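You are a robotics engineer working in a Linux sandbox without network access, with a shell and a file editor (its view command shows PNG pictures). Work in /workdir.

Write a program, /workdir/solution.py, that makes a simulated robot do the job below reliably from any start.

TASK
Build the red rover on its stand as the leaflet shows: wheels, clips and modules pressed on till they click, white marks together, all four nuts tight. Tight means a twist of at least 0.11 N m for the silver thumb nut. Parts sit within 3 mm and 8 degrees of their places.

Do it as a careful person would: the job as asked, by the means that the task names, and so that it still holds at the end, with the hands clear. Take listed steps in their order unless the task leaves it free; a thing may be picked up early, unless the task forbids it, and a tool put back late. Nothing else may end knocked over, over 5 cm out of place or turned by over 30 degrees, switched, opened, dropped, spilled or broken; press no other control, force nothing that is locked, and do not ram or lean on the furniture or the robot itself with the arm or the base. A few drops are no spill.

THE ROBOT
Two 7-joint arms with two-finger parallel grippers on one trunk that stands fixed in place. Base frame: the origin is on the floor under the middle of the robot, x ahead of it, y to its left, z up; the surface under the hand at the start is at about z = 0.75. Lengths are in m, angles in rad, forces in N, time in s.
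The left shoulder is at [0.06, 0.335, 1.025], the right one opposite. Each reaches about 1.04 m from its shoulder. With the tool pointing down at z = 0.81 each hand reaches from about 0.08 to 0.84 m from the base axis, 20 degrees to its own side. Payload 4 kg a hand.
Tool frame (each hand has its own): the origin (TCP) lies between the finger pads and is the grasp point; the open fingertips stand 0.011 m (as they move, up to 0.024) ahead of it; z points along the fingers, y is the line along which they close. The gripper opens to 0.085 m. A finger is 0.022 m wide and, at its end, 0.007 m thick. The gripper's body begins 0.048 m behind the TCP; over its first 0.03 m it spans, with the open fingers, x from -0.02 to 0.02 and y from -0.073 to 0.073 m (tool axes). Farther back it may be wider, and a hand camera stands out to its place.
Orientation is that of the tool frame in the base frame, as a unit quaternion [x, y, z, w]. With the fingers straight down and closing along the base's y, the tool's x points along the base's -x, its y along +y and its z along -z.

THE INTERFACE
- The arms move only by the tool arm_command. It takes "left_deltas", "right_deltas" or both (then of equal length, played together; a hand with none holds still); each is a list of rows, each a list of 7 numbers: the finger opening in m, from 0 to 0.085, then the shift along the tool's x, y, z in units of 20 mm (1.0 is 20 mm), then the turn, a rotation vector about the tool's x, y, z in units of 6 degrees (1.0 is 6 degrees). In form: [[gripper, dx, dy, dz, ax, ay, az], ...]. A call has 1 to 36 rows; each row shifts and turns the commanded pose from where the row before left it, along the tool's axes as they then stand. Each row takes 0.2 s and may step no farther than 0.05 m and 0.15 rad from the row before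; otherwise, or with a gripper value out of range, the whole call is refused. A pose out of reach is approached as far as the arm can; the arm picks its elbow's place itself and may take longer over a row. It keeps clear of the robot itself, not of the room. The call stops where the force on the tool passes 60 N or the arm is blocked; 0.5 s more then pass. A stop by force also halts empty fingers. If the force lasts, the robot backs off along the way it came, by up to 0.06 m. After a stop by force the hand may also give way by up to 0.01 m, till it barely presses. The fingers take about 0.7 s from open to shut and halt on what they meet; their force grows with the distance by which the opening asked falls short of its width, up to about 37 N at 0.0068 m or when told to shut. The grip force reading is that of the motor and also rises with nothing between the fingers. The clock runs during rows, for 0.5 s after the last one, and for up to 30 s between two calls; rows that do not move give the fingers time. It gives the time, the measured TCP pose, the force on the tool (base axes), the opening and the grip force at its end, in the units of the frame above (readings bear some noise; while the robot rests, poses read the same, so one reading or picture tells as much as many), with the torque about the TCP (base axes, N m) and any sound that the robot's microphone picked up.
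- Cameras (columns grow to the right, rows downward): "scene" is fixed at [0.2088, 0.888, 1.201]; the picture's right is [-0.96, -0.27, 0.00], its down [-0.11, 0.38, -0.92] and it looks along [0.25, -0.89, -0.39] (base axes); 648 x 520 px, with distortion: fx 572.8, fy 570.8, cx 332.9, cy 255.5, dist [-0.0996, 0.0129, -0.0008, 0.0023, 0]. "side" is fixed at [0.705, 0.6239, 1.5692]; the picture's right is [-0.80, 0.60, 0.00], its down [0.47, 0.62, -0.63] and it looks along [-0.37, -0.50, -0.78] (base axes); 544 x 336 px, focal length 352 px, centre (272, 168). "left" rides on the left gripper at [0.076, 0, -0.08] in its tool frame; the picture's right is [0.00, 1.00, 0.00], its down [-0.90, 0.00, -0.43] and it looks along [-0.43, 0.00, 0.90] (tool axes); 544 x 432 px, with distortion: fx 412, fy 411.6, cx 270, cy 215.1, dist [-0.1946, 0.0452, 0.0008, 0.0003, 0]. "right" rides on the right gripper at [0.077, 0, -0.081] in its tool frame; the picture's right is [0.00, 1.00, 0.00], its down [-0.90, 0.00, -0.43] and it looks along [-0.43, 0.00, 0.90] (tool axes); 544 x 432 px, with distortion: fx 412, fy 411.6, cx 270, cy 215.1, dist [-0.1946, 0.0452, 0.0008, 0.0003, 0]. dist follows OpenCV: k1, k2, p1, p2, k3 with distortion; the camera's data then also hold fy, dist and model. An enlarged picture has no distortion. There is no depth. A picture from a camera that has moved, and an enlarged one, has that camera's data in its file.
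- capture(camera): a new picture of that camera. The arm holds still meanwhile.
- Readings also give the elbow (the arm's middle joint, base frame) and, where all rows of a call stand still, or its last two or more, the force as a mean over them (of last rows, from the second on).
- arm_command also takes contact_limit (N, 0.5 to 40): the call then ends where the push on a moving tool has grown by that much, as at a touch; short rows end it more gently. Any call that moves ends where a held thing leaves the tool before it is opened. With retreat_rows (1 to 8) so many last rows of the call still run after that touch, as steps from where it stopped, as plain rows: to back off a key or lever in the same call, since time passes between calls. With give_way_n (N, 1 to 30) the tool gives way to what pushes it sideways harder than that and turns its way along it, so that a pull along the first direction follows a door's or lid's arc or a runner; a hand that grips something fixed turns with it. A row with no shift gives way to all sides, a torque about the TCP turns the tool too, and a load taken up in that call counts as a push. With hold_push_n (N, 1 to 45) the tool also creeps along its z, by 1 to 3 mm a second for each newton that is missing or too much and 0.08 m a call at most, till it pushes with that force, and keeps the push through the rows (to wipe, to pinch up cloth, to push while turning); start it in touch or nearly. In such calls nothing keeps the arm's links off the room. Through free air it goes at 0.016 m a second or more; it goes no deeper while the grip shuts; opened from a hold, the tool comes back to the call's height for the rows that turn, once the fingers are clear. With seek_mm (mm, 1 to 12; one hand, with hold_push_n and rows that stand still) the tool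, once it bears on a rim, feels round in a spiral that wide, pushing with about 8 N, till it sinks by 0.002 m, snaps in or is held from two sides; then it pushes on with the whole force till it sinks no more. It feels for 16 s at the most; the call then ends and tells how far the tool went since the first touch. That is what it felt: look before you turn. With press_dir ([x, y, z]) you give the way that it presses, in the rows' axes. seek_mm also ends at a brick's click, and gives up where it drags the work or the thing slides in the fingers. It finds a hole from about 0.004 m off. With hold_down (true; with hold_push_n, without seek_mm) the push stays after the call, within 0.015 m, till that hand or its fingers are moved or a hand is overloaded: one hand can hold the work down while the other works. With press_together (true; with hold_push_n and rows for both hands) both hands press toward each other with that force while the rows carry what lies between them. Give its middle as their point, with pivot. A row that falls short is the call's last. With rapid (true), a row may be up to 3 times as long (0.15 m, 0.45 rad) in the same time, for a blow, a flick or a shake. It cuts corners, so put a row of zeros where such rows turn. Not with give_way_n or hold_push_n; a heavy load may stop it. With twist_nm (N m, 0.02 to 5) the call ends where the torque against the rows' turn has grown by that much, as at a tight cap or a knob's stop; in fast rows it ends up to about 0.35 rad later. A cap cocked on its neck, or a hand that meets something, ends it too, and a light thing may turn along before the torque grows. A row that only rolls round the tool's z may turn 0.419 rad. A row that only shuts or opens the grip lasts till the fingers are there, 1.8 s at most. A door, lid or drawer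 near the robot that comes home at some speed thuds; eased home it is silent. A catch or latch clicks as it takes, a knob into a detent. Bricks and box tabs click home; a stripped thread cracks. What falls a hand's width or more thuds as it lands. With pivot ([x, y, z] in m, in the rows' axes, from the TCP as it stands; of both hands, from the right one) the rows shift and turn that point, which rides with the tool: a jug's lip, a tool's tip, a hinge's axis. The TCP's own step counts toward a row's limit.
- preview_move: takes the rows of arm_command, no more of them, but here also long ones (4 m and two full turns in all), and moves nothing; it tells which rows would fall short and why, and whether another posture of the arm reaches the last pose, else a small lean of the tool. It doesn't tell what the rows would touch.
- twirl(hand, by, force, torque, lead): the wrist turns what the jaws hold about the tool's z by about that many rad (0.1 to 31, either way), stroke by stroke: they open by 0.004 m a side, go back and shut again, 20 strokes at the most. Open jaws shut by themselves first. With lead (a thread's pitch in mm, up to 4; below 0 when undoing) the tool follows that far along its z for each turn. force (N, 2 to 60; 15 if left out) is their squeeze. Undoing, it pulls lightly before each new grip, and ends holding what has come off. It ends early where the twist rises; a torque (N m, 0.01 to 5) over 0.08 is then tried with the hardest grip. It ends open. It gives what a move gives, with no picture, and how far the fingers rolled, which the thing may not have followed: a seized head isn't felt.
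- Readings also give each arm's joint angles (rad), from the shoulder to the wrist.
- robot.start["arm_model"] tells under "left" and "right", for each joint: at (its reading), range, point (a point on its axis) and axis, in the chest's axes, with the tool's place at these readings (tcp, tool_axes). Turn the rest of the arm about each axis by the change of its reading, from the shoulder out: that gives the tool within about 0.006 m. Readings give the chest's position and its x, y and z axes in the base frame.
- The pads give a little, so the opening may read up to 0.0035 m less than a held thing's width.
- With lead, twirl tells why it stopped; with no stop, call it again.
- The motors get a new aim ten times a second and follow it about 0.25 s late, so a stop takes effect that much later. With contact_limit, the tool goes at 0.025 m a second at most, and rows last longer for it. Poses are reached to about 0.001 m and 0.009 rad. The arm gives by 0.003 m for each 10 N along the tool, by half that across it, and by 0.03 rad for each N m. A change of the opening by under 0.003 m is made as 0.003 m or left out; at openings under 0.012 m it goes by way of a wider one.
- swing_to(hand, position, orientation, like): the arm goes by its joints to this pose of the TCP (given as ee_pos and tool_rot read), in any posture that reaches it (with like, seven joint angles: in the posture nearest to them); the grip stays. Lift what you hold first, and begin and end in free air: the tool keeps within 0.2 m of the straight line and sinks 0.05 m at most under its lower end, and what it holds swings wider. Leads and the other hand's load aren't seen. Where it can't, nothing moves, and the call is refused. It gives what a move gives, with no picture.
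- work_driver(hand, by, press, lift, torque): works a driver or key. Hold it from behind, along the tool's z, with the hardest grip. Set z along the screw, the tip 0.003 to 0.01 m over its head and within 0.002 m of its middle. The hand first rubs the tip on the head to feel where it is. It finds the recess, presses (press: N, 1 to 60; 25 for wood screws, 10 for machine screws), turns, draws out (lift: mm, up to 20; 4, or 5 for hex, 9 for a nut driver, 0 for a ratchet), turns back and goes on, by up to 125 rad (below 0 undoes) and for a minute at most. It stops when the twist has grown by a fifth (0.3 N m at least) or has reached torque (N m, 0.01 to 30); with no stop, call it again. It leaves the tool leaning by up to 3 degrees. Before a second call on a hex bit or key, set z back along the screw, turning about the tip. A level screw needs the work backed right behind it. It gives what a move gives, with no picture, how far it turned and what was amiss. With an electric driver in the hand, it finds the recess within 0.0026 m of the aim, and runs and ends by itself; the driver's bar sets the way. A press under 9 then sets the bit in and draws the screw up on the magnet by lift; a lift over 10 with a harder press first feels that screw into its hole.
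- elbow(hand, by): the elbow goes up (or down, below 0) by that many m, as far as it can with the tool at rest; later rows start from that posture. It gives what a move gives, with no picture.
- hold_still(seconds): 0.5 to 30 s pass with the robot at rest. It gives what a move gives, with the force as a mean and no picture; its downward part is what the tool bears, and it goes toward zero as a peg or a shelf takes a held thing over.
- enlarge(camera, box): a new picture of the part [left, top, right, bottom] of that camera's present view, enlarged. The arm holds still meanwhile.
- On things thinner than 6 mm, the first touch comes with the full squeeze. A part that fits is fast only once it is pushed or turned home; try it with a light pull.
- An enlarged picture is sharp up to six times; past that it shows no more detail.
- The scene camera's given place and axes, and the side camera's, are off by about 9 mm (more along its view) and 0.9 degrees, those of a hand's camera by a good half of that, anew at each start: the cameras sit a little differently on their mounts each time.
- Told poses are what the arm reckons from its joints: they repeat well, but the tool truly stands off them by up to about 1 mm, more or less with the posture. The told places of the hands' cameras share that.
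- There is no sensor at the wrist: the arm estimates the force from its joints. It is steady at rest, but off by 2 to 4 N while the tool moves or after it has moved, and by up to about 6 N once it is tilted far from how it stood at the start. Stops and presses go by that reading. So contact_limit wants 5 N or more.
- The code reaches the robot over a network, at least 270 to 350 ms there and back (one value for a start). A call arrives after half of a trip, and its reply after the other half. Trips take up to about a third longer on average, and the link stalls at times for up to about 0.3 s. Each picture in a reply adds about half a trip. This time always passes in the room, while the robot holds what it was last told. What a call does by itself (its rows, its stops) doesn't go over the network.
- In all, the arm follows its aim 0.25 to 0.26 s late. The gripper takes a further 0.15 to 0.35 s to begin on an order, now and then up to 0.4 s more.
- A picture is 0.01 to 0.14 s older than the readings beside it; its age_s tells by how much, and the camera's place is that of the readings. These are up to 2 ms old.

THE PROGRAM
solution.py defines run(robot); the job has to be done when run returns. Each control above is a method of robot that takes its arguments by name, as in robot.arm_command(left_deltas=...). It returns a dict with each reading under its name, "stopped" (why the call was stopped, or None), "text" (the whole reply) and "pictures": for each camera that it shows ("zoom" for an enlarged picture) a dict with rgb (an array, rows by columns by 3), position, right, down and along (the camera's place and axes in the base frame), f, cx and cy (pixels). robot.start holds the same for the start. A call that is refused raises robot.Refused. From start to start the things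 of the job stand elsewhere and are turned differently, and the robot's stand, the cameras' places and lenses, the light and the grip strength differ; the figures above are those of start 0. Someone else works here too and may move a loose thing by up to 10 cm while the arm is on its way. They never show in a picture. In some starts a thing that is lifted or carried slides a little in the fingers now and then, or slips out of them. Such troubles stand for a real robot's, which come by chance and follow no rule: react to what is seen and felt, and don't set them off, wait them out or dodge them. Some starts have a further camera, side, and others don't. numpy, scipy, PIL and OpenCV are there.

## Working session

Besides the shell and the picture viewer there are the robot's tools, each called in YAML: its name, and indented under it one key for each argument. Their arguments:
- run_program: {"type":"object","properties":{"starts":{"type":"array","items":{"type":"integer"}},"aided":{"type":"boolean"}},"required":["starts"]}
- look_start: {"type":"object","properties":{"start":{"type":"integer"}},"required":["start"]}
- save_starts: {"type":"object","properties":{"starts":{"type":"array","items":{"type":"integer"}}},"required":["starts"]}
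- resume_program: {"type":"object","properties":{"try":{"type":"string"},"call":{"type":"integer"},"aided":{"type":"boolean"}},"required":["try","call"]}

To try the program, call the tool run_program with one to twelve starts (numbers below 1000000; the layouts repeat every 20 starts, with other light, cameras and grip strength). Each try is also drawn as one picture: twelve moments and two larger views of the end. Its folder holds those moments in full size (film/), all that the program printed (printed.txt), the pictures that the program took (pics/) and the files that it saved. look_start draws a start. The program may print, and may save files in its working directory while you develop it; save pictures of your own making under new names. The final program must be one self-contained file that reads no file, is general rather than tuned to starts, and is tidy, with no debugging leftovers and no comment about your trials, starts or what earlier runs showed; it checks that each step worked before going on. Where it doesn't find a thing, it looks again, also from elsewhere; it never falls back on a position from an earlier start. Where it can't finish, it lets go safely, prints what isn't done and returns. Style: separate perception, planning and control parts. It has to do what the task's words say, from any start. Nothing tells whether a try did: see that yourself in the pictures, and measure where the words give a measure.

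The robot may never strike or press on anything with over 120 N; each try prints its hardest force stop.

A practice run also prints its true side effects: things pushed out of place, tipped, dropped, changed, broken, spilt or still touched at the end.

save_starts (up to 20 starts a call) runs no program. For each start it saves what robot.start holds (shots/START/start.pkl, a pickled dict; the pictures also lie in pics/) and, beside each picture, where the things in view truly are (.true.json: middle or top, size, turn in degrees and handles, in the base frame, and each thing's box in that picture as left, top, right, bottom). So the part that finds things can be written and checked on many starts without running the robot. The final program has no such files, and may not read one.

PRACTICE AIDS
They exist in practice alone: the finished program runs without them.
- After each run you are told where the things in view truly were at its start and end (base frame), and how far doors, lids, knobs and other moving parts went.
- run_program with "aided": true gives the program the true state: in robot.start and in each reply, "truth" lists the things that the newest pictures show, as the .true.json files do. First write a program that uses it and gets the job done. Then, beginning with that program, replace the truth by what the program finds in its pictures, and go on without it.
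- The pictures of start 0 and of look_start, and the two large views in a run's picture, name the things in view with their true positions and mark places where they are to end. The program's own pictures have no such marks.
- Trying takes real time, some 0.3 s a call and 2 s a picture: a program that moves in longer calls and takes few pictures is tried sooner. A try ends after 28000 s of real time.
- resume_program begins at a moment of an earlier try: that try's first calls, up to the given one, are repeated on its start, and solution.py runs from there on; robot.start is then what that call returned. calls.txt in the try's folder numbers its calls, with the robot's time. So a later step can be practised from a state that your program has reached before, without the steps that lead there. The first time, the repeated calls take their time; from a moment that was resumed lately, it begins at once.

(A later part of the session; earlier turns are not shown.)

```bash
cd /workdir; cat src/b_models.py
```

```text
from a_base import *


# ======================================================================================
# Models: the gripper, the kit and the leaflet's steps (lengths in mm)
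# ======================================================================================

BARE, RED, YELLOW, BLUE, ORANGE, GREEN, CYAN, BLACK, WHITE, STEEL, GREY, HOLE = range(12)

PAD_HALF_WIDTH = 11 * MM
PAD_LENGTH = 37 * MM
FULLY_OPEN = 0.085
CAMERA_IN_TOOL = pose([0.0768, 0, -0.0815], rot(-0.4448 * Y) @ rot(90 * DEG * Z))


def fingertip(opening):
    """How far the fingertips stand ahead of the TCP at this opening."""
    return math.sqrt(0.05715 ** 2 - (opening / 2 - 0.0058) ** 2) - 0.03285


def finger_pieces(opening):
    w, tip = opening / 2 / MM, fingertip(opening) / MM
    joint = (60.5 + 7.5 * min(1.0, w / 28), -61 - 27 * (w / 42.5) ** 1.1)
    links = [(w + 1, tip - 38, 13.5), (w + 15, tip - 38, 13.5), (w + 27, tip - 41, 13.5), (w + 31, tip - 49, 18),
             (w + 1, tip - 50, 18), (*joint, 19.5), (joint[0] - 8, joint[1] - 8, 19.5), (6, -78, 19.5)]
    pieces = []
    for s in (-1, 1):
        pieces += [box((-11, 11), (s * w, s * (w + 7.3)), (tip - 38, tip), BLACK),
                   box((-8.5, 8.5), (s * (w + 7), s * (w + 13.5)), (tip - 40, tip - 6), BLACK),
                   (np.array([(e * x, s * y, z) for y, z, x in links for e in (-1, 1)]), BLACK)]
    return pieces


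@functools.cache
def fingers(opening_mm):
    return Solid(finger_pieces(opening_mm * MM))


def hand_solids(opening, T):
    """The hand as (solid, pose) pairs."""
    return [(solid, T) for solid in (fingers(round(opening / MM)), PALM, WRIST)]


def open_pad_pieces():
    """The pads of the open hand as its camera sees them."""
    corner = [(6 + 5 * math.cos(a), 6.05 + 5 * math.sin(a)) for a in np.arange(0, 91, 22.5) * DEG]
    profile = [(side * x, z) for x, z in [(11, -26.5), *corner] for side in (-1, 1)]
    return [(np.array([(x, side * y, z) for x, z in profile for y in span]), paint)
            for span, paint in (((42.83, 44.3), BLACK), ((44.3, 49.4), GREY)) for side in (-1, 1)]


OPEN_PADS = Solid(open_pad_pieces())
PAD_LINKS = Solid([box((-14, 12), (s * 36, s * 60), (-45, -27.5), BLACK) for s in (-1, 1)])
PALM = Solid([
    (np.array([(e * x, s * y, z) for x, y, z in ((20, 18, -48), (20, 42, -78), (20, 42, -102))
               for e in (-1, 1) for s in (-1, 1)], float), BLACK),
    disc(39, (-135, -97), BLACK, sides=10),
    box((-55, -30), (-30, 30), (-119, -81), BLACK),
    (np.array([(x, y, z) for x, z in ((98, -102), (86, -77), (20, -77), (20, -123), (73, -117))
               for y in (-17, 17)], float), BLACK),
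    box((30, 80), (-48, 48), (-166, -131), WHITE)])
WRIST = Solid([disc(50, (-355, -133), WHITE, sides=10)])

LEAD_IN = (1.45, 1.55)
STUDS = [(x, y) for x in (-86, 86) for y in (-48, 48)]
MOTOR_SEAT, CLIP_SEAT, AXLE = (-33.5, 46, 11.2), (-36, 46, 0), (-55, 66, 11.2)
BATTERY_SEAT, LINE_SEAT = 22, 82
CONTROLLER_SEAT, BEACON_SEAT, SONAR_SEAT = -52, 42, 83
SPACER_LENGTH, DECK_THICKNESS, STUD_HEIGHT = 42, 4, 54.4
TRAY_HALF, TRAY_LEVEL, BENCH_LEVEL, BENCH_FRONT, STAND_FRONT = (140, 420), -25.4, -30.4, 183, 49


def mark(x, half_y, top):
    return box(x, (-half_y, half_y), (top - 0.3, top + 0.2), WHITE)


def chassis_pieces():
    pieces = [box((-100, 100), (-63, 63), (-4, 0), RED, 0.5), mark((92.4, 96.7), 6.1, 0)]
    pieces += socket(BATTERY_SEAT, 34.4, 17.4, 2.4, 6.9, LEAD_IN, BLACK)
    pieces += socket(LINE_SEAT, 6.4, 22.4, 2.4, 5.9, LEAD_IN, BLACK)
    x, y, _ = MOTOR_SEAT
    for side, end in itertools.product((-1, 1), repeat=2):
        pieces.append(wall(0, x + end * 33, x + end * 35.9, (side * (y - 12.4), side * (y + 12.4)), 8.6, LEAD_IN, BLACK))
        pieces += [wall(1, side * y + end * 9.8, side * y + end * 12.4, span, 5.7, LEAD_IN, BLACK)
                   for span in ((x - 33, -42.9), (-29.1, -13.1))]
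    for at in STUDS:
        pieces += [disc(2.35, (0, 41.2), GREY, at=(*at, 0), sides=16),
                   lathe([(2.5, 41.2), (2.5, 52.7), (1.5, STUD_HEIGHT)], STEEL, at=(*at, 0), sides=16)]
    return pieces


def motor_pieces():
    at = (AXLE[0] - MOTOR_SEAT[0], 0, 0)
    return [box((-32.5, 4.6), (-11.2, 11.2), (-9.5, 9.5), YELLOW, 2),
            box((4.5, 9.5), (-11.2, 11.2), (-9.5, 9.5), YELLOW, 1.1),
            box((9.5, 27.5), (-10.4, 10.4), (-8.6, 8.6), STEEL, 3.8),
            box((27.5, 32.5), (-11.2, 11.2), (-9.5, 9.5), BLACK, 1.1),
            disc(4.6, (9.5, 19.6), WHITE, at=at, sides=16),
            lathe([(2.7, 19.6), (2.7, 28.4), (1.7, 29.5)], WHITE, at=at, sides=16)]


def clip_pieces():
    legs = [wall(1, s * 9.8, s * 12.8, (-6, 6), 0, (1.25, 2), BLUE, foot=-23)[0] * (1, 1, -1) for s in (-1, 1)]
    return [box((-6, 6), (-12.8, 12.8), (23, 28), BLUE, 1.1)] + [(leg, BLUE) for leg in legs]


def wheel_pieces():
    return [lathe([(26, 0), (28.1, 2.4), (28.1, 19.6), (26, 22)], BLACK, sides=32),
            disc(20, (-0.02, 22.02), YELLOW, sides=32)]


def battery_pieces():
    return [box((-34, 34), (-17, 17), (0, 22), BLACK), box((-25, 25), (-14, 14), (21, 22.1), CYAN)]


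def line_sensor_pieces():
    pieces = [box((-6, 6), (-22, 22), (0, 12), BLACK), box((-8, 8), (-24, 24), (12, 14), GREEN), mark((3.5, 7.8), 7, 14)]
    return pieces + [box((-5.5, 1.7), (y - 3.6, y + 3.6), (14, 18.6), BLUE, 0.7) for y in (-15, 0, 15)]


def spacer_pieces():
    return [disc(6.5, (0, SPACER_LENGTH), WHITE), disc(2.9, (-0.02, SPACER_LENGTH + 0.02), HOLE, sides=16)]


def nut_pieces():
    return [disc(6, (0, 5), STEEL), disc(11, (5, 14), STEEL), disc(2.8, (-0.02, 14.02), HOLE, sides=16)]


def deck_pieces():
    pieces = [box((-100, 100), (-63, 63), (-DECK_THICKNESS, 0), BLACK), box((-7, 7), (-25, 25), (0, 20), ORANGE, 2.9),
              mark((92.2, 96.5), 6.1, 0), mark((-27.7, -23.4), 6.1, 0),
              disc(13.1, (0, 6), GREY, at=(BEACON_SEAT, 0, 0))]
    pieces += socket(CONTROLLER_SEAT, 20.4, 25.4, 2.4, 6, LEAD_IN, GREY)
    pieces += socket(SONAR_SEAT, 5.4, 18.4, 2.4, 6, LEAD_IN, GREY)
    return pieces + [disc(3.7, (-1, 0.02), HOLE, at=(*at, 0), sides=16) for at in STUDS]


def beacon_pieces():
    return [disc(10, (0, 10.5), BLACK), lathe([(10, 10.5), (10, 26), (8.4, 30.5), (3.6, 33.7)], ORANGE)]


def sonar_pieces():
    pieces = [box((-5, 5), (-18, 18), (0, 8), BLACK), box((-5, 3), (-22.5, 22.5), (8, 29), BLUE, 1.2),
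              mark((-1, 3.1), 7, 29)]
    for y in (-13, 13):
        pieces += [disc(8.05, (3, 12), STEEL, at=(0, y, 18.8), axis=0, sides=16),
                   disc(6.55, (3, 12.1), BLACK, at=(0, y, 18.8), axis=0, sides=16)]
    return pieces


def controller_pieces():
    return [box((-20, 20), (-25, 25), (0, 10.4), BLACK), box((-22, 22), (-27.5, 27.5), (10.4, 12), BLUE),
            box((-9, 5), (-7, 7), (12, 14), BLACK), box((-21.5, -10.5), (9, 21), (12, 18), STEEL, 0.8),
            mark((17.1, 21.2), 7, 12)]


def tray_groups():
    """The tray's rim, rails, pegs and holder and the stand, in the frame of the chassis."""
    (x, y), floor = TRAY_HALF, TRAY_LEVEL
    rims = [[box(*spans, (BENCH_LEVEL, floor + 4), GREY)] for s in (-1, 1)
            for spans in (((s * (x - 3), s * x), (-y, y)), ((-x, x), (s * (y - 3), s * y)))]
    rails = [box((-75, 75), (at - 4, at + 4), (floor, floor + 11), GREY) for at in (295, 365)]
    pegs = [disc(2.4, (floor, floor + 11), BLACK, at=(*at, 0), sides=8)
            for at in itertools.product((-100.5, -48.5), (-335, -285))]
    holder = [(points + (0, 232, floor), paint) for points, paint in socket(107.6, 6, 19, 2, 4, (0.5, 0.5), GREY)]
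    stand = [box((-100, 100), (-63, 63), (floor, -4), BLACK)]
    for s in (-1, 1):
        stand += [box((s * 100.5, s * 107), span, (floor, -1), BLACK) for span in ((-41, -19), (19, 41))]
        stand += [box(span, (s * 63.5, s * 69), (floor, -1), BLACK) for span in ((-99, -81), (31, 49))]
    return [*rims, rails, pegs, holder, stand]


def leaflet_pieces():
    sheet = [(x, y, z) for y in (-210, 210) for x, z in ((0, 5), (-3, 3), (-149, 265), (-152, 263))]
    prop = [(x, y, z) for y in (-170, 170) for x, z in ((-3, 0), (-130, 225), (-190, 0))]
    return [(np.array(sheet, float), WHITE), (np.array(prop, float), WHITE)]


CHASSIS = Solid(chassis_pieces())
TRAY = [Solid(group) for group in tray_groups()]
TRAY_FLOOR = Solid([box(*((-half, half) for half in TRAY_HALF), (BENCH_LEVEL, TRAY_LEVEL), GREY)])
LEAFLET = Solid(leaflet_pieces())
LEAFLET_BERTH = Solid([(np.vstack([points + 12 * np.array(way) for way in itertools.product((-1, 1), repeat=3)]), paint)
                       for points, paint in leaflet_pieces()])
LEAFLET_SHEET = Solid(leaflet_pieces()[:1])


@dataclass(eq=False)
class Kind:
    """A sort of part.

    `paint` is the colour to look for, `fold` the number of its like turns about its z (0: any),
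    `ups` those of its axes that usually point up, and each of `faces` a pair of sides to grip:
    the axis across them and their spans along x, y and z (mm).
    """
    name: str
    pieces: list
    paint: int
    fold: int
    ups: list
    faces: list
    two_ended: bool = False

    def __post_init__(self):
        self.solid = Solid(self.pieces)
        self.shaded = Solid([(points, GREY if paint == WHITE else paint) for points, paint in self.pieces])
        self.flip = pose(2 * self.solid.middle * Z, rot(math.pi * Y))

    def twins(self):
        """The moves that leave the part as it was."""
        count = self.fold or 24
        turns = [turn(Z * 2 * math.pi * k / count) for k in range(count)]
        return np.array(turns + [T @ self.flip for T in turns if self.two_ended])

    def squared(self, T):
        """The same placing; a round part is rolled about its axis till its y lies level."""
        return T if self.fold or abs(T[2, 2]) > 0.996 else T @ turn(math.atan2(T[2, 1], T[2, 0]) * Z)

    def tipped(self, A, B):
        """The least angle between the part's up at pose A and at pose B."""
        if not self.fold:
            a, b = (math.acos(np.clip(T[2, 2], -1, 1)) for T in (A, B))
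            return min(abs(a - b), abs(math.pi - a - b) if self.two_ended else math.pi)
        return math.acos(np.clip(((A @ self.twins)[:, 2, :3] @ B[2, :3]).max(), -1, 1))

    def rests(self):
        """The poses in which the part can lie on the level z = 0, the usual ones first."""
        hull = ConvexHull(self.solid.vertices)
        volumes = [ConvexHull(points).volume for points, _ in self.pieces]
        centre = np.average([points.mean(0) for points, _ in self.pieces], 0, volumes) * MM
        normals, depths = hull.equations[:, :3], -(hull.equations @ np.r_[centre, 1])
        feet = centre + normals * depths[:, None]
        steady = (feet @ normals.T + hull.equations[:, 3]).max(1) < 1e-6
        rests = []
        for up in [*self.ups, *-normals[steady][np.argsort(depths[steady])]]:
            R = Rotation.align_vectors([Z], [up])[0].as_matrix()
            T = pose(-(R @ self.solid.middle) * (1, 1, 0) - Z * (self.solid.vertices @ R[2]).min(), R)
            bears = np.ptp(self.solid.vertices[apply(T, self.solid.vertices)[:, 2] < 0.3 * MM] @ R[:2].T, axis=0)
            if all(self.tipped(T, other) > 20 * DEG for other in rests) and (
                    len(rests) < len(self.ups) or not self.fold or bears.min() > 4 * MM):
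                rests.append(T)
        return rests

    def turns_of(self, rest, step):
        """The rest, turned on the level into each of its unlike positions."""
        like = sum(np.allclose((rest @ twin)[2, :3], rest[2, :3], atol=0.02) for twin in self.twins)
        count = 1 if not self.fold and abs(rest[2, 2]) > 0.99 else round(2 * math.pi / like / step)
        return [turn(Z * 2 * math.pi * k / like / count) @ rest for k in range(count)]


MOTOR = Kind("motor", motor_pieces(), YELLOW, 1, [Z],
             [(0, (-32.5, 32.5), (-9.5, 9.5), (-8, 8)), (1, (-30, 9), (-11.2, 11.2), (-7.5, 7.5)),
              (2, (-14, 9), (-9.5, 9.5), (-9.5, 9.5))])
CLIP = Kind("clip", clip_pieces(), BLUE, 2, [X, Z],
            [(1, (-6, 6), (-12.8, 12.8), (4, 27)), (0, (-6, 6), (-12, 12), (23, 27)), (2, (-6, 6), (11, 12.8), (0, 28)),
             (2, (-6, 6), (-12.8, -11), (0, 28))])
WHEEL = Kind("wheel", wheel_pieces(), YELLOW, 0, [Z],
             [(1, (-1, 1), (-28.1, 28.1), (2, 20)), (2, (-25, 25), (-8, 8), (0, 22))])
LINE_SENSOR = Kind("line sensor", line_sensor_pieces(), BLUE, 1, [Z],
                   [(0, (-8, 8), (-22, 22), (12, 14)), (1, (-8, 8), (-24, 24), (12, 14))])
BATTERY = Kind("battery", battery_pieces(), CYAN, 2, [Z], [(axis, (-34, 34), (-17, 17), (0, 22)) for axis in range(3)])
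SPACER = Kind("spacer", spacer_pieces(), WHITE, 0, [Z],
              [(1, (-1, 1), (-6.5, 6.5), (0, SPACER_LENGTH)), (2, (-5, 5), (-4, 4), (0, SPACER_LENGTH))], two_ended=True)
DECK = Kind("deck", deck_pieces(), ORANGE, 1, [Z],
            [(0, (-7, 7), (-22, 22), (3, 17)), (1, (-4, 4), (-25, 25), (3, 17))])
NUT = Kind("nut", nut_pieces(), STEEL, 0, [Z], [(1, (-1, 1), (-11, 11), (5, 14))])
BEACON = Kind("beacon", beacon_pieces(), ORANGE, 0, [Z, X],
              [(1, (-1, 1), (-10, 10), (0, 26)), (2, (-2, 2), (-2, 2), (0, 33.7))])
SONAR = Kind("sonar", sonar_pieces(), BLUE, 1, [X, Z],
             [(1, (-4, 2), (-22.5, 22.5), (9, 28)), (1, (-4, 12), (-22, 22), (16, 22)),
              (0, (-5, 12), (-9, 9), (13, 25)), (2, (-4, 2), (-17, 17), (0, 29))])
CONTROLLER = Kind("controller", controller_pieces(), BLUE, 1, [Z],
                  [(axis, (-22, 22), (-27.5, 27.5), (10.4, 12)) for axis in range(2)])
KIT = {DECK: 1, WHEEL: 2, BATTERY: 1, MOTOR: 2, CONTROLLER: 1, LINE_SENSOR: 1, SONAR: 1, BEACON: 1,
       CLIP: 2, SPACER: 4, NUT: 4}
LAID, PRESSED, SCREWED = "laid", "pressed", "screwed"


class Seat:
    """A part's place on the chassis: it goes in `depth` mm along `way`, into the part in seat `on`, if any.

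    A seat is `steadied` where a push on it would shift the stand or tip the chassis over the stand's front.
    Where feeling round for the opening would lever a motor out, it is tried along the axes `beside` instead.
    """

    def __init__(self, kind, at, depth, fixing, rotation=None, way=-Z, on=None, beside=()):
        self.kind, self.fixing, self.way, self.on, self.beside = kind, fixing, way, on, beside
        self.T, self.depth = pose(np.array(at) * MM, rotation), depth * MM
        self.sideways = way[2] > -0.5
        self.steadied = self.sideways or at[0] > STAND_FRONT


def leaflet_steps():
    """The seats that each step of the leaflet fills."""
    sides = [(np.array([1, side, 1]), rot(-side * 90 * DEG * X)) for side in (-1, 1)]
    level = SPACER_LENGTH + DECK_THICKNESS
    motors = [Seat(MOTOR, MOTOR_SEAT * mirror, 8.6, LAID, outward) for mirror, outward in sides]
    deck = Seat(DECK, (0, 0, level), STUD_HEIGHT - SPACER_LENGTH, LAID)
    return [motors,
            [Seat(CLIP, CLIP_SEAT * mirror, 22.4, PRESSED, beside=[X]) for mirror, _ in sides],
            [Seat(WHEEL, AXLE * mirror, 10, PRESSED, outward, -outward[:, 2], motor, beside=[Z, X])
             for (mirror, outward), motor in zip(sides, motors)],
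            [Seat(LINE_SENSOR, (LINE_SEAT, 0, 0), 6, PRESSED), Seat(BATTERY, (BATTERY_SEAT, 0, 0), 7, LAID)],
            [Seat(SPACER, (*at, 0), STUD_HEIGHT, LAID) for at in STUDS],
            [deck],
            [Seat(NUT, (*at, level), STUD_HEIGHT - level, SCREWED) for at in STUDS],
            *([Seat(kind, (x, 0, level), 6, PRESSED, on=deck)]
              for kind, x in ((BEACON, BEACON_SEAT), (SONAR, SONAR_SEAT), (CONTROLLER, CONTROLLER_SEAT)))]
```

```bash
cd /workdir; cat src/d_search.py
```

```text
from c_vision import *


# ======================================================================================
# Perception: finding things on the bench
# ======================================================================================

LEVEL_FIT = spread([0.01, 0.01, 0.3 * MM], [0.003, 0.003, 0.3])
TILTED_FIT = spread([0.01, 0.01, 0.005], [0.2, 0.2, 0.3])
HINT, BELIEVED, FOUND, SURE = 0.2, 0.3, 0.4, 0.45


@dataclass(eq=False)
class Part:
    kind: Kind
    T: np.ndarray = None
    seat: Seat = None
    held: bool = False
    sought: bool = False
    clicked: bool = False
    last_seen: np.ndarray = None
    failed_grips: list = field(default_factory=list)

    @property
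    def middle(self):
        return apply(self.T, self.kind.solid.middle)

    def lose(self):
        if self.T is not None:
            self.last_seen, self.T = self.middle, None

    def take(self):
        self.lose()
        self.held = True

    def put(self, T):
        self.T, self.held, self.sought = T, False, False

    def grudges(self, grips):
        """An extra cost for the grips that are like those which have failed on this part."""
        return sum(1.5 * ((grips.poses[:, :3, :3] * failed[:3, :3]).sum((1, 2)) > 2.9) for failed in self.failed_grips)


class Bench:
    """What is known to stand on the bench, and where."""

    def __init__(self, chassis):
        self.chassis = self.tray = chassis
        self.leaflet = None
        self.parts = [Part(kind) for kind, count in KIT.items() for _ in range(count)]
        self.letdowns = []

    def ground(self, points):
        """The height of the tray's floor or the bench under these points."""
        local = np.abs(apply(inv(self.tray), points)[..., :2])
        return self.tray[2, 3] + MM * np.where((local < np.array(TRAY_HALF) * MM).all(-1), TRAY_LEVEL, BENCH_LEVEL)

    def fixtures(self):
        return [(CHASSIS, self.chassis), *((solid, self.tray) for solid in TRAY),
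                *([] if self.leaflet is None else [(LEAFLET, self.leaflet)]),
                *((part.kind.solid, part.T) for part in self.parts if part.seat)]

    def loose(self, but=None):
        return [part for part in self.parts if part.T is not None and not part.seat and part is not but]

    def things(self, but=None):
        """All solids but the given part's, as (solid, pose) pairs."""
        everything = self.fixtures() + [(part.kind.solid, part.T) for part in self.loose()]
        return [(solid, T) for solid, T in everything if but is None or T is not but.T]

    def tall_things(self):
        return [(solid, T) for solid, T in self.things() if solid not in TRAY]

    def top(self):
        """The rover's uppermost plate, as a (solid, pose) pair."""
        decks = [(DECK.solid, part.T) for part in self.parts if part.seat and part.kind is DECK]
        return decks[0] if decks else (CHASSIS, self.chassis)

    def shift_tray(self, motion):
        """Move the tray with all that is on it."""
        for part in self.parts:
            if part.seat or (part.T is not None and self.off_tray(part.middle) == 0):
                part.T = motion @ part.T
        self.chassis = self.tray = motion @ self.chassis

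    def off_tray(self, point):
        return np.linalg.norm(np.maximum(np.abs(apply(inv(self.tray), point)[:2]) - np.array(TRAY_HALF) * MM, 0))

    def doubt(self, kind, T):
        """How much less a find counts for lying far out, or where and as such a part was wrongly taken to lie."""
        middle = apply(T, kind.solid.middle)
        errors = [other for sort, other in self.letdowns
                  if sort is kind and np.linalg.norm(middle - apply(other, kind.solid.middle)) < 0.012]
        return (0.12 * ramp(self.off_tray(middle), 0.09, 0.2) + (apply(inv(self.tray), middle)[0] > BENCH_FRONT * MM)
                + sum(0.04 + 0.08 * (kind.tipped(T, other) < 0.3) for other in errors))

    def filling(self, seat):
        return next((part for part in self.parts if part.seat is seat), None)

    def place_of(self, seat):
        """The pose that a part is to have in this seat."""
        base = self.filling(seat.on).T @ inv(seat.on.T) if seat.on else self.chassis
        return base @ seat.T

    def nearest_place(self, seat, T):
        """Of the part's like turns in this seat, the one that is nearest to T."""
        return min(self.place_of(seat) @ seat.kind.twins, key=lambda place: gap_between(place, T)[1])

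    def has_entered(self, seat, T):
        """Whether a part at T stands in this seat, if only some of the way."""
        place, way = self.nearest_place(seat, T), self.chassis[:3, :3] @ seat.way
        rest = place[:3, 3] - T[:3, 3]
        return np.linalg.norm(cross(rest, way)) < 4 * MM and rest @ way < seat.depth + MM and gap_between(place, T)[1] < 0.35

    def lattice(self, step, level=None):
        """Points all over the place where parts may lie, on the ground or at a given height."""
        xs, ys = np.arange(-0.35 + step / 2, 0.19, step), np.arange(-0.595 + step / 2, 0.595, step)
        points = apply(self.tray, np.stack(np.meshgrid(xs, ys, 0, indexing="ij"), -1)[:, :, 0])
        points[..., 2] = self.ground(points) if level is None else level
        return points

    def lies_level(self, kind, T):
        """The pose laid flat on the ground, if nothing is near that could prop the part up; else None."""
        rest = min(kind.rests, key=lambda rest: kind.tipped(T, rest))
        up = min((rest @ twin for twin in kind.twins), key=lambda R: -R[2, :3] @ T[2, :3])[2, :3]
        if not kind.fold and abs(up[2]) < 0.99:
            up = np.r_[unit(T[2, :2] + 1e-9) * np.linalg.norm(up[:2]), up[2]]
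        R = Rotation.align_vectors([Z], [T[:3, :3] @ up])[0].as_matrix() @ T[:3, :3]
        middle = apply(T, kind.solid.middle)
        flat = pose(middle - R @ kind.solid.middle, R)
        flat[2, 3] += self.ground(middle) - apply(flat, kind.solid.vertices)[:, 2].min()
        lifted = shifted(flat, 0.5 * MM * Z)
        propped = np.ptp(self.ground(apply(flat, kind.solid.vertices))) > 0 or any(
            clearance(kind.solid, lifted, solid, where, MM) < 0.5 * MM for solid, where in self.fixtures())
        return None if propped or kind.tipped(T, rest) > 0.2 or abs(flat[2, 3] - T[2, 3]) > 0.005 else flat


class Terrain:
    """The height of the ground and the other things on a millimetre grid round a part that lies about at T."""

    TIPS = [rot(angle * DEG * Z) @ X for angle in range(0, 360, 20)]

    def __init__(self, solid, T, bench, others):
        middle, reach = apply(T, solid.middle), solid.radius + 8 * MM
        self.solid, self.corner = solid, middle[:2] - reach
        xs, ys = (np.arange(low, low + 2 * reach, MM) for low in self.corner)
        self.heights = np.float32(bench.ground(np.stack(np.meshgrid(xs, ys, 0, indexing="ij"), -1)[:, :, 0]))
        for other, where in others:
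            if other.box_distance(apply(inv(where), [middle]))[0] < reach:
                self.heights = np.maximum(self.heights, other.tops(where, xs, ys))
        self.cloud = solid.skin(max(2 * MM, solid.radius / 25))

    def least_height(self, points, heights):
        cells = np.clip(np.round((points[..., :2] - self.corner) / MM).astype(int), 0, np.array(heights.shape) - 1)
        return (points[..., 2] - heights[cells[..., 0], cells[..., 1]]).min(-1)

    def let_down(self, T):
        """The pose in which the part comes to rest from T."""
        middle, R = apply(T, self.solid.middle), T[:3, :3]
        for step in np.repeat([5, 2.5, 1], 4) * DEG:
            turns = np.array([R] + [rot(step * axis) @ R for axis in self.TIPS])
            falls = self.least_height(middle + (self.cloud - self.solid.middle) @ turns.transpose(0, 2, 1), self.heights)
            R = turns[np.argmax(falls - 1e-5 * (np.arange(len(turns)) > 0))]
        return pose(middle - falls.max() * Z - R @ self.solid.middle, R)

    def misfit(self, T):
        """How far the part would float or be sunk in at T."""
        points, window = apply(T, self.cloud), np.ones((5, 5))
        return max(0, self.least_height(points, cv2.dilate(self.heights, window)),
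                   -self.least_height(points, cv2.erode(self.heights, window)))


def paint_map(views, paint, points, others=()):
    """The mean share of a paint at each point, over the views that show the point."""
    flat = points.reshape(-1, 3)
    total, count = np.zeros((2, len(flat)), np.float32)
    for view in views:
        pixels = view.project(flat)
        shown = np.flatnonzero(view.inside(pixels))
        share = view.paints[paint][tuple(np.round(pixels[shown]).astype(int).T[::-1])] / 255
        painted = share > 0.1
        seen = np.ones(len(shown), bool)
        seen[painted] = ~view.hidden(flat[shown[painted]], others, slack=-0.02)
        total[shown] += share * seen
        count[shown] += 1
    return (total / np.maximum(count, 1)).reshape(points.shape[:-1])


def peaks(scores, apart, least, most):
    """Indices of the highest local maxima that lie so many cells apart."""
    scores = scores.astype(np.float32)
    tops = np.argwhere((scores >= cv2.dilate(scores, np.ones((2 * apart + 1,) * 2))) & (scores > least))
    return [tuple(top) for top in tops[np.argsort(-scores[tuple(tops.T)])][:most]]


def best_views(views, solid, T, others, most):
    """The views that show a solid at about this place largest and with the least in the way."""
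    middle = apply(T, solid.middle)
    probes = middle + min(solid.radius, 0.05) * np.array([0 * X, X, -X, Y, -Y])
    near = [view for view in views if view.inside(view.project(probes)).sum() >= 3]
    worths = [view.shows(probes, others).mean() ** 3 * view.scale(middle) * unit(view.eye - middle)[2] for view in near]
    return [near[i] for i in np.argsort(worths)[::-1][:most] if worths[i] > 0.15 * max(worths)]


def sweep(solid, T, view, offsets):
    """How well a view bears out a solid at each of these level offsets from T."""
    outline = outline_of(solid, T, view, most=70)
    if len(outline.points) < 12:
        return np.zeros(offsets.shape[:-1])
    level = offsets[..., :2].astype(np.float32)

    def slopes(points):
        return np.stack([view.project(points + 5e-3 * axis) - view.project(points - 5e-3 * axis) for axis in (X, Y)]) / 1e-2

    middle = apply(T, solid.middle)
    drift = (view.project(middle + offsets) - view.project(middle) + 0.5).astype(np.float32)

    def gather(maps, layers, world):
        pixels, skew = view.project(world).astype(np.float32), (slopes(world) - slopes(middle[None])).astype(np.float32)
        u, v = (np.clip((level @ skew[..., k] + pixels[:, k] + drift[..., k, None]).astype(np.int32), 0, view.size[k] - 1)
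                for k in (0, 1))
        return maps.ravel()[(layers * view.size[1] + v) * view.size[0] + u] * np.float32(1 / 255)

    world, _, normals = outline.project(T, view)
    bins = np.round(np.arctan2(normals[:, 1], normals[:, 0]) / math.pi * EDGE_BINS).astype(int) % EDGE_BINS
    scores = gather(view.edge_maps, bins, world) @ (outline.weights / outline.weights.sum())
    points, paints, _ = face_points(solid, T, view, across=7)
    if len(points):
        scores = scores * (0.25 + 0.75 * gather(view.paints, paints, apply(T, points)).mean(-1))
    return scores


def guesses(solid, poses, views, radius, pixel):
    """Slide each pose over the level, as far as `radius`: (score, pose) at the best places."""
    line = np.arange(-math.ceil(radius / pixel), math.ceil(radius / pixel) + 1) * pixel
    offsets = np.stack(np.meshgrid(line, line, 0), -1)[:, :, 0]
    found = []
    for T in poses:
        scores = np.mean([sweep(solid, T, view.coarse(T[:3, 3], pixel), offsets) for view in views], 0)
        found += [(scores[at], shifted(T, offsets[at])) for at in peaks(scores, 4, 0.05, 3)]
    return found


def best_of(fits):
    """The (score, pose) pair with the highest score."""
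    return max(fits, key=lambda pair: pair[0], default=(0, None))


def distinct(found, solid, most):
    """The best of the (score, pose) pairs that are not much alike."""
    kept = []
    for score, T in sorted(found, key=lambda pair: -pair[0]):
        corners = apply(T, [solid.low, solid.high])
        if all(np.abs(corners - apply(other, [solid.low, solid.high])).max() > 0.3 * solid.radius for _, other in kept):
            kept.append((score, T))
            if len(kept) == most:
                break
    return kept


def red_spot(views):
    """Roughly where the red chassis stands: the reddest patch of its size on the bench."""
    step = 0.005
    points = np.stack(np.meshgrid(np.arange(0.15, 0.9, step), np.arange(-0.6, 0.6, step), 0.78, indexing="ij"), -1)[:, :, 0]
    shares = paint_map(views, RED, points)
    scores = cv2.GaussianBlur(shares, (0, 0), 0.045 / step) - cv2.GaussianBlur(shares, (0, 0), 0.12 / step)
    return points[np.unravel_index(scores.argmax(), scores.shape)]


def find_chassis(view, middle):
    poses = [pose(middle, rot(yaw * Z)) for yaw in np.arange(0, 360, 6) * DEG]
    fits = [fit_pose(CHASSIS, T, [view], spread(0.02, [0.01, 0.01, 0.2]), 0.008)
            for _, T in distinct(guesses(CHASSIS, poses, [view], 0.07, 0.003), CHASSIS, 4)]
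    return best_of((support(CHASSIS, T, view)[0], T) for T in fits)


def find_leaflet(views, bench):
    """The leaflet's pose: it stands behind the tray and faces the robot."""
    foot = bench.tray @ pose([-0.2, 0, BENCH_LEVEL * MM])
    views = best_views(views, LEAFLET_SHEET, foot, (), 5)
    poses = [foot @ pose([0, y, 0], rot(yaw * Z)) for yaw in np.arange(-16, 17, 2) * DEG for y in (-0.12, 0, 0.12)]
    fits = [fit_pose(LEAFLET_SHEET, T, views, LEVEL_FIT, 0.012)
            for _, T in distinct(guesses(LEAFLET_SHEET, poses, views[:2], 0.07, 0.005), LEAFLET_SHEET, 3)]
    return best_of((joint_support(LEAFLET_SHEET, T, views), T) for T in fits)


def settle(kind, T, views, bench, others, reach):
    """Fit a part that lies about at T to the views: (support, pose)."""
    def fitted(start, prior, *reaches):
        for length in reaches:
            start = fit_pose(kind.solid, start, views, prior, length, others, most=200)
        return start

    flat = bench.lies_level(kind, T)
    fits = [] if flat is None else [fitted(flat, LEVEL_FIT, reach)]
    if fits and bench.lies_level(kind, fits[0]) is not None:
        return joint_support(kind.solid, fits[0], views, others), fits[0]
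    terrain = Terrain(kind.solid, T, bench, bench.things())
    fits += [fitted(start, TILTED_FIT, reach, reach / 2) for start in (T, terrain.let_down(T))]
    doubts = [0.3 * ramp(terrain.misfit(T), 3 * MM, 7 * MM) + 0.04 * (T is not fits[0] or flat is None) for T in fits]
    return best_of((joint_support(kind.solid, T, views, others) - doubt, T) for T, doubt in zip(fits, doubts))


def beside(T):
    """Poses round T, for a fit that may have stuck next to the true one."""
    return [shifted(T, rot(angle * DEG * Z) @ X * 4 * MM) for angle in range(0, 360, 60)]


def likely_spots(kind, views, bench, centre, radius, level):
    """Points where a part of this kind may lie, each with how far round it to look."""
    if kind.paint in HUES:
        step, reach = 0.004, 0.018
        points = bench.lattice(step, level)
        masks = [(solid, T) for solid, T in bench.tall_things()
                 if level is None or solid is LEAFLET or kind.paint in solid.paints]
        shares = paint_map(views, kind.paint, points + (0.026 if kind is DECK else 0.014) * Z, masks)
        shares = cv2.GaussianBlur(shares, (0, 0), min(kind.solid.radius, 0.035) / 4 / step)
        spots = [points[at] for at in peaks(shares, 4, 0.04, 10)]
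    else:
        reach = 0.036
        spots = bench.lattice(0.07, level).swapaxes(0, 1).reshape(-1, 3)
    return [(spot, reach) for spot in spots if np.linalg.norm((spot - centre)[:2]) < radius + reach]


def overlaps(solid, T, other, where):
    """Whether two placed solids would have to be in the same place."""
    middle = apply(inv(where) @ T, [solid.middle])
    return (clearance(solid, T, other, where, MM) < -2 * MM or other.distance(middle)[0] < 0
            or (other is not CHASSIS and np.linalg.norm(middle - other.middle) < 0.8 * (solid.high - solid.low).min()))


def apart(fits, solid, others, most):
    """The best of the (score, pose) pairs that overlap neither each other nor the other things."""
    kept = []
    for score, T in sorted(fits, key=lambda pair: -pair[0]):
        taken = others + [(solid, other) for _, other in kept]
        if len(kept) < most and not any(overlaps(solid, T, *other) for other in taken):
            kept.append((score, T))
    return kept


def search_pixel(kind):
    return max(kind.solid.radius / (30 if kind is DECK else 16), 1.2 * MM)


def judged(kind, T, views, bench):
    """A part that may lie about at T, fitted to the best of the views: (support, pose)."""
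    tall = bench.tall_things()
    seeing = best_views(views, kind.solid, T, tall, 4)
    score, T = settle(kind, T, seeing, bench, tall, 2.5 * search_pixel(kind)) if seeing else (0, T)
    return score - bench.doubt(kind, T), T


def find_parts(kind, count, views, bench, centre, radius, any_rest=False, levels=(None,)):
    """Up to `count` parts of a kind, other than those already known: (support, pose) pairs.

    They are sought on the ground, or else at the given heights.
    """
    solid, tall, pixel = kind.solid, bench.tall_things(), search_pixel(kind)
    rests = kind.rests if any_rest else kind.rests[:len(kind.ups)]
    poses = [T for rest in rests for T in kind.turns_of(rest, min(15 * DEG, 3.2 * pixel / solid.radius))]
    found = []
    for spot, reach in [spot for level in levels for spot in likely_spots(kind, views, bench, centre, radius, level)]:
        spot = spot + (0.008 * Z if kind is DECK else 0)
        seeing = best_views(views, solid, shifted(poses[0], spot), tall, 2 if len(poses) > 4 else 4)
        if seeing:
            found += distinct(guesses(solid, [shifted(T, spot) for T in poses], seeing, reach, pixel), solid, 5)
    middles = np.reshape([apply(T, solid.middle) for _, T in found], (-1, 3))
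    free = np.all([other.distance(apply(inv(T), middles)) > 2 * MM for other, T in tall], 0)
    fits, kept, candidates = [], [], distinct(itertools.compress(found, free), solid, 12 + 12 * count)
    while candidates and (len(kept) < count or kept[-1][0] < SURE):
        fits += [judged(kind, T, views, bench) for _, T in candidates[:6 + 2 * count]]
        kept, candidates = apart(fits, solid, tall, count), candidates[6 + 2 * count:]
    fits += [judged(kind, start, views, bench) for _, T in kept for start in beside(T)]
    return apart(fits, solid, tall, count)


def identify_at(kind, T, views, bench):
    """In which of all the possible ways close views show a part to lie, about where T is: (support, pose)."""
    solid, spot, starts = kind.solid, apply(T, kind.solid.middle), [(0, T)]
    spot[2] = max(bench.ground(spot), apply(T, solid.vertices)[:, 2].min())
    for rest in kind.rests:
        poses = [shifted(turned, spot) for turned in kind.turns_of(rest, 12 * DEG)]
        starts += distinct(guesses(solid, poses, views, 0.015, 0.7 * search_pixel(kind)), solid, 120 // len(kind.rests))
    fits = apart([judged(kind, start, views, bench) for _, start in starts], solid, bench.tall_things(), 1)
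    fits += [judged(kind, start, views, bench) for _, found in fits for start in (found, *beside(found))]
    score, T = best_of(apart(fits, solid, bench.tall_things(), 1))
    return score, T @ kind.flip if kind is WHEEL and T is not None and bore_shows_outside(T, views) else T


def bore_shows_outside(T, views):
    """Whether a wheel lies the other way round than at T: only its inner face has a dark hole in the middle."""
    ring, votes = np.array([rot(angle * DEG * Z) @ X for angle in range(0, 360, 30)]), 0
    for view in views:
        facing = T[:3, 2] @ unit(view.eye - T[:3, 3])
        hub, disk = (apply(T, (facing > 0) * WHEEL.solid.high * Z + radius * ring) for radius in (1.2 * MM, 8 * MM))
        if abs(facing) > 0.3 and view.shows(np.r_[hub, disk]).all():
            votes += facing * (1 if view.brightness(hub).min() < 0.5 * np.median(view.brightness(disk)) else -1)
    return votes > 0


def has_gone(part, views, bench):
    """Whether views that show a part's place well do not show the part."""
    solid, others = part.kind.solid, bench.things(but=part)
    seeing = [view for view in views if face_points(solid, part.T, view, others)[2] > 0.7]
    return len(seeing) > 1 and joint_support(solid, fit_pose(solid, part.T, seeing, spread(2 * MM, 0.05), 3 * MM, others),
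                                             seeing, others) < 0.7 * BELIEVED


def sight(kind, T, view, bench, others):
    """Fit a part that should lie at T, or else the other way round, to a close picture: (support, pose)."""
    def fitted(start):
        flat = bench.lies_level(kind, start)
        prior = spread(1.5 * MM, 0.06) if flat is None else spread([3 * MM, 3 * MM, 0.5 * MM], [0.003, 0.003, 0.1])
        found = fit_pose(kind.solid, start if flat is None else flat, [view], prior, 3 * MM, others)
        return support(kind.solid, found, view, others)[0], found

    score, found = fitted(T)
    rivals = [found, *beside(T), *([found @ turn(math.pi * Z)] if kind.fold == 1 and found[2, 2] > 0.9 else [])]
    rival, elsewhere = best_of(map(fitted, rivals))
    return (rival, elsewhere) if rival > score + 0.02 else (score, found)


def sight_held(kind, T, view, tool, width):
    """Fit a part in the fingers, between which it can only slide and turn: (support, pose).

    It is taken to have stayed at T unless the picture says otherwise, the more clearly
    the more it has turned or gone sideways rather than sunk.
    """
    pads = [(fingers(round(width / MM) - 2), tool)]

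    def edge_length(where):
        return outline_of(kind.shaded, where, view, pads, most=4000).weights.sum() + 1

    def moved(where):
        return apply(where, kind.solid.middle) - apply(T, kind.solid.middle)

    def fitted(start, slide, sink, angle, reach):
        prior = spread([1, 0.4 * MM, 1], [0.012, angle, 0.012], tool[:3, :3]) + spread([slide, slide, sink], 1)
        found = fit_pose(kind.shaded, start, [view], prior, reach, pads)
        return support(kind.shaded, found, view, pads)[0] * min(1, 1.1 * edge_length(found) / edge_length(T)), found

    def doubt(where):
        return 0.04 + 0.1 * ramp(np.linalg.norm(moved(where)[:2]), MM, 3 * MM) + 0.1 * ramp(gap_between(T, where)[1], 0.05, 0.3)

    score, steady = fitted(T, 0.6 * MM, 0.6 * MM, 0.03, 2 * MM)
    if score > SURE and np.linalg.norm(moved(steady)) < MM:
        return score, steady
    slides = [shifted(T, -drop * Z) for drop in np.arange(0, 13, 3) * MM]
    turns = [pose(tool[:3, 3], rot(angle * DEG * tool[:3, 1])) @ pose(-tool[:3, 3]) for angle in (0, -10, 10, -22, 22)]
    fits = [fitted(slid, 0.5 * MM, 2 * MM, 0.03, 2.5 * MM) for slid in slides]
    fits += [fitted(turned @ slid, 2 * MM, 2 * MM, 0.1, 2.5 * MM) for slid in slides for turned in turns]
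    return best_of([(score, steady)] + [(rival - doubt(found), found) for rival, found in fits if rival > BELIEVED])


def seen_in_seat(seat, views, bench, others, raised=0.0):
    """Fit a part to the views in its seat, or so far out of it: (support, pose)."""
    start = shifted(bench.place_of(seat), -raised * bench.chassis[:3, :3] @ seat.way)
    T = fit_pose(seat.kind.solid, start, views, spread(MM, 0.02), 2.5 * MM, others)
    return joint_support(seat.kind.shaded, T, views, others), T


def slide_of(solid, T, views, others):
    """The level motion by which a solid has left T, if the views clearly show one."""
    fitted, prior = T, spread([0.005, 0.005, 0.8 * MM], [0.002, 0.002, 0.006])
    for reach in (7 * MM, 2 * MM):
        fitted = fit_pose(solid, fitted, views, prior, reach, others, most=600)
    motion = pose(fitted[:3, 3] * (1, 1, 0), rot(wrap(heading(fitted) - heading(T)) * Z)) @ pose(T[:3, 3] * (-1, -1, 0))
    slid = np.linalg.norm(apply(motion @ T, solid.vertices) - apply(T, solid.vertices), axis=1).max()
    clear = joint_support(solid, fitted, views, others) > max(BELIEVED, joint_support(solid, T, views, others) + 0.08)
    return motion if clear and slid > 2 * MM else np.eye(4)


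def tray_motion(views, bench):
    solid, T = bench.top()
    return slide_of(solid, T, views, [(other, where) for other, where in bench.things() if other is not solid])


def seen_seat(seat, goal, view, bench, in_hand):
    """The goal of a part, shifted to where this picture shows its seat to be."""
    def all_but(T):
        return [(solid, where) for solid, where in bench.things() if where is not T or solid in TRAY] + in_hand

    nominal = bench.nearest_place(seat, goal)
    motion = goal @ inv(nominal)
    solid, T = bench.top()
    motion = slide_of(solid, motion @ T, [view], all_but(T)) @ motion
    base = bench.filling(seat.on) if seat.on else None
    solid, T = (base.kind.solid, base.T) if base else (CHASSIS, bench.chassis)
    return fit_pose(solid, motion @ T, [view], spread(0.8 * MM, 0.003), 2 * MM, all_but(T), most=600) @ inv(T) @ nominal
```

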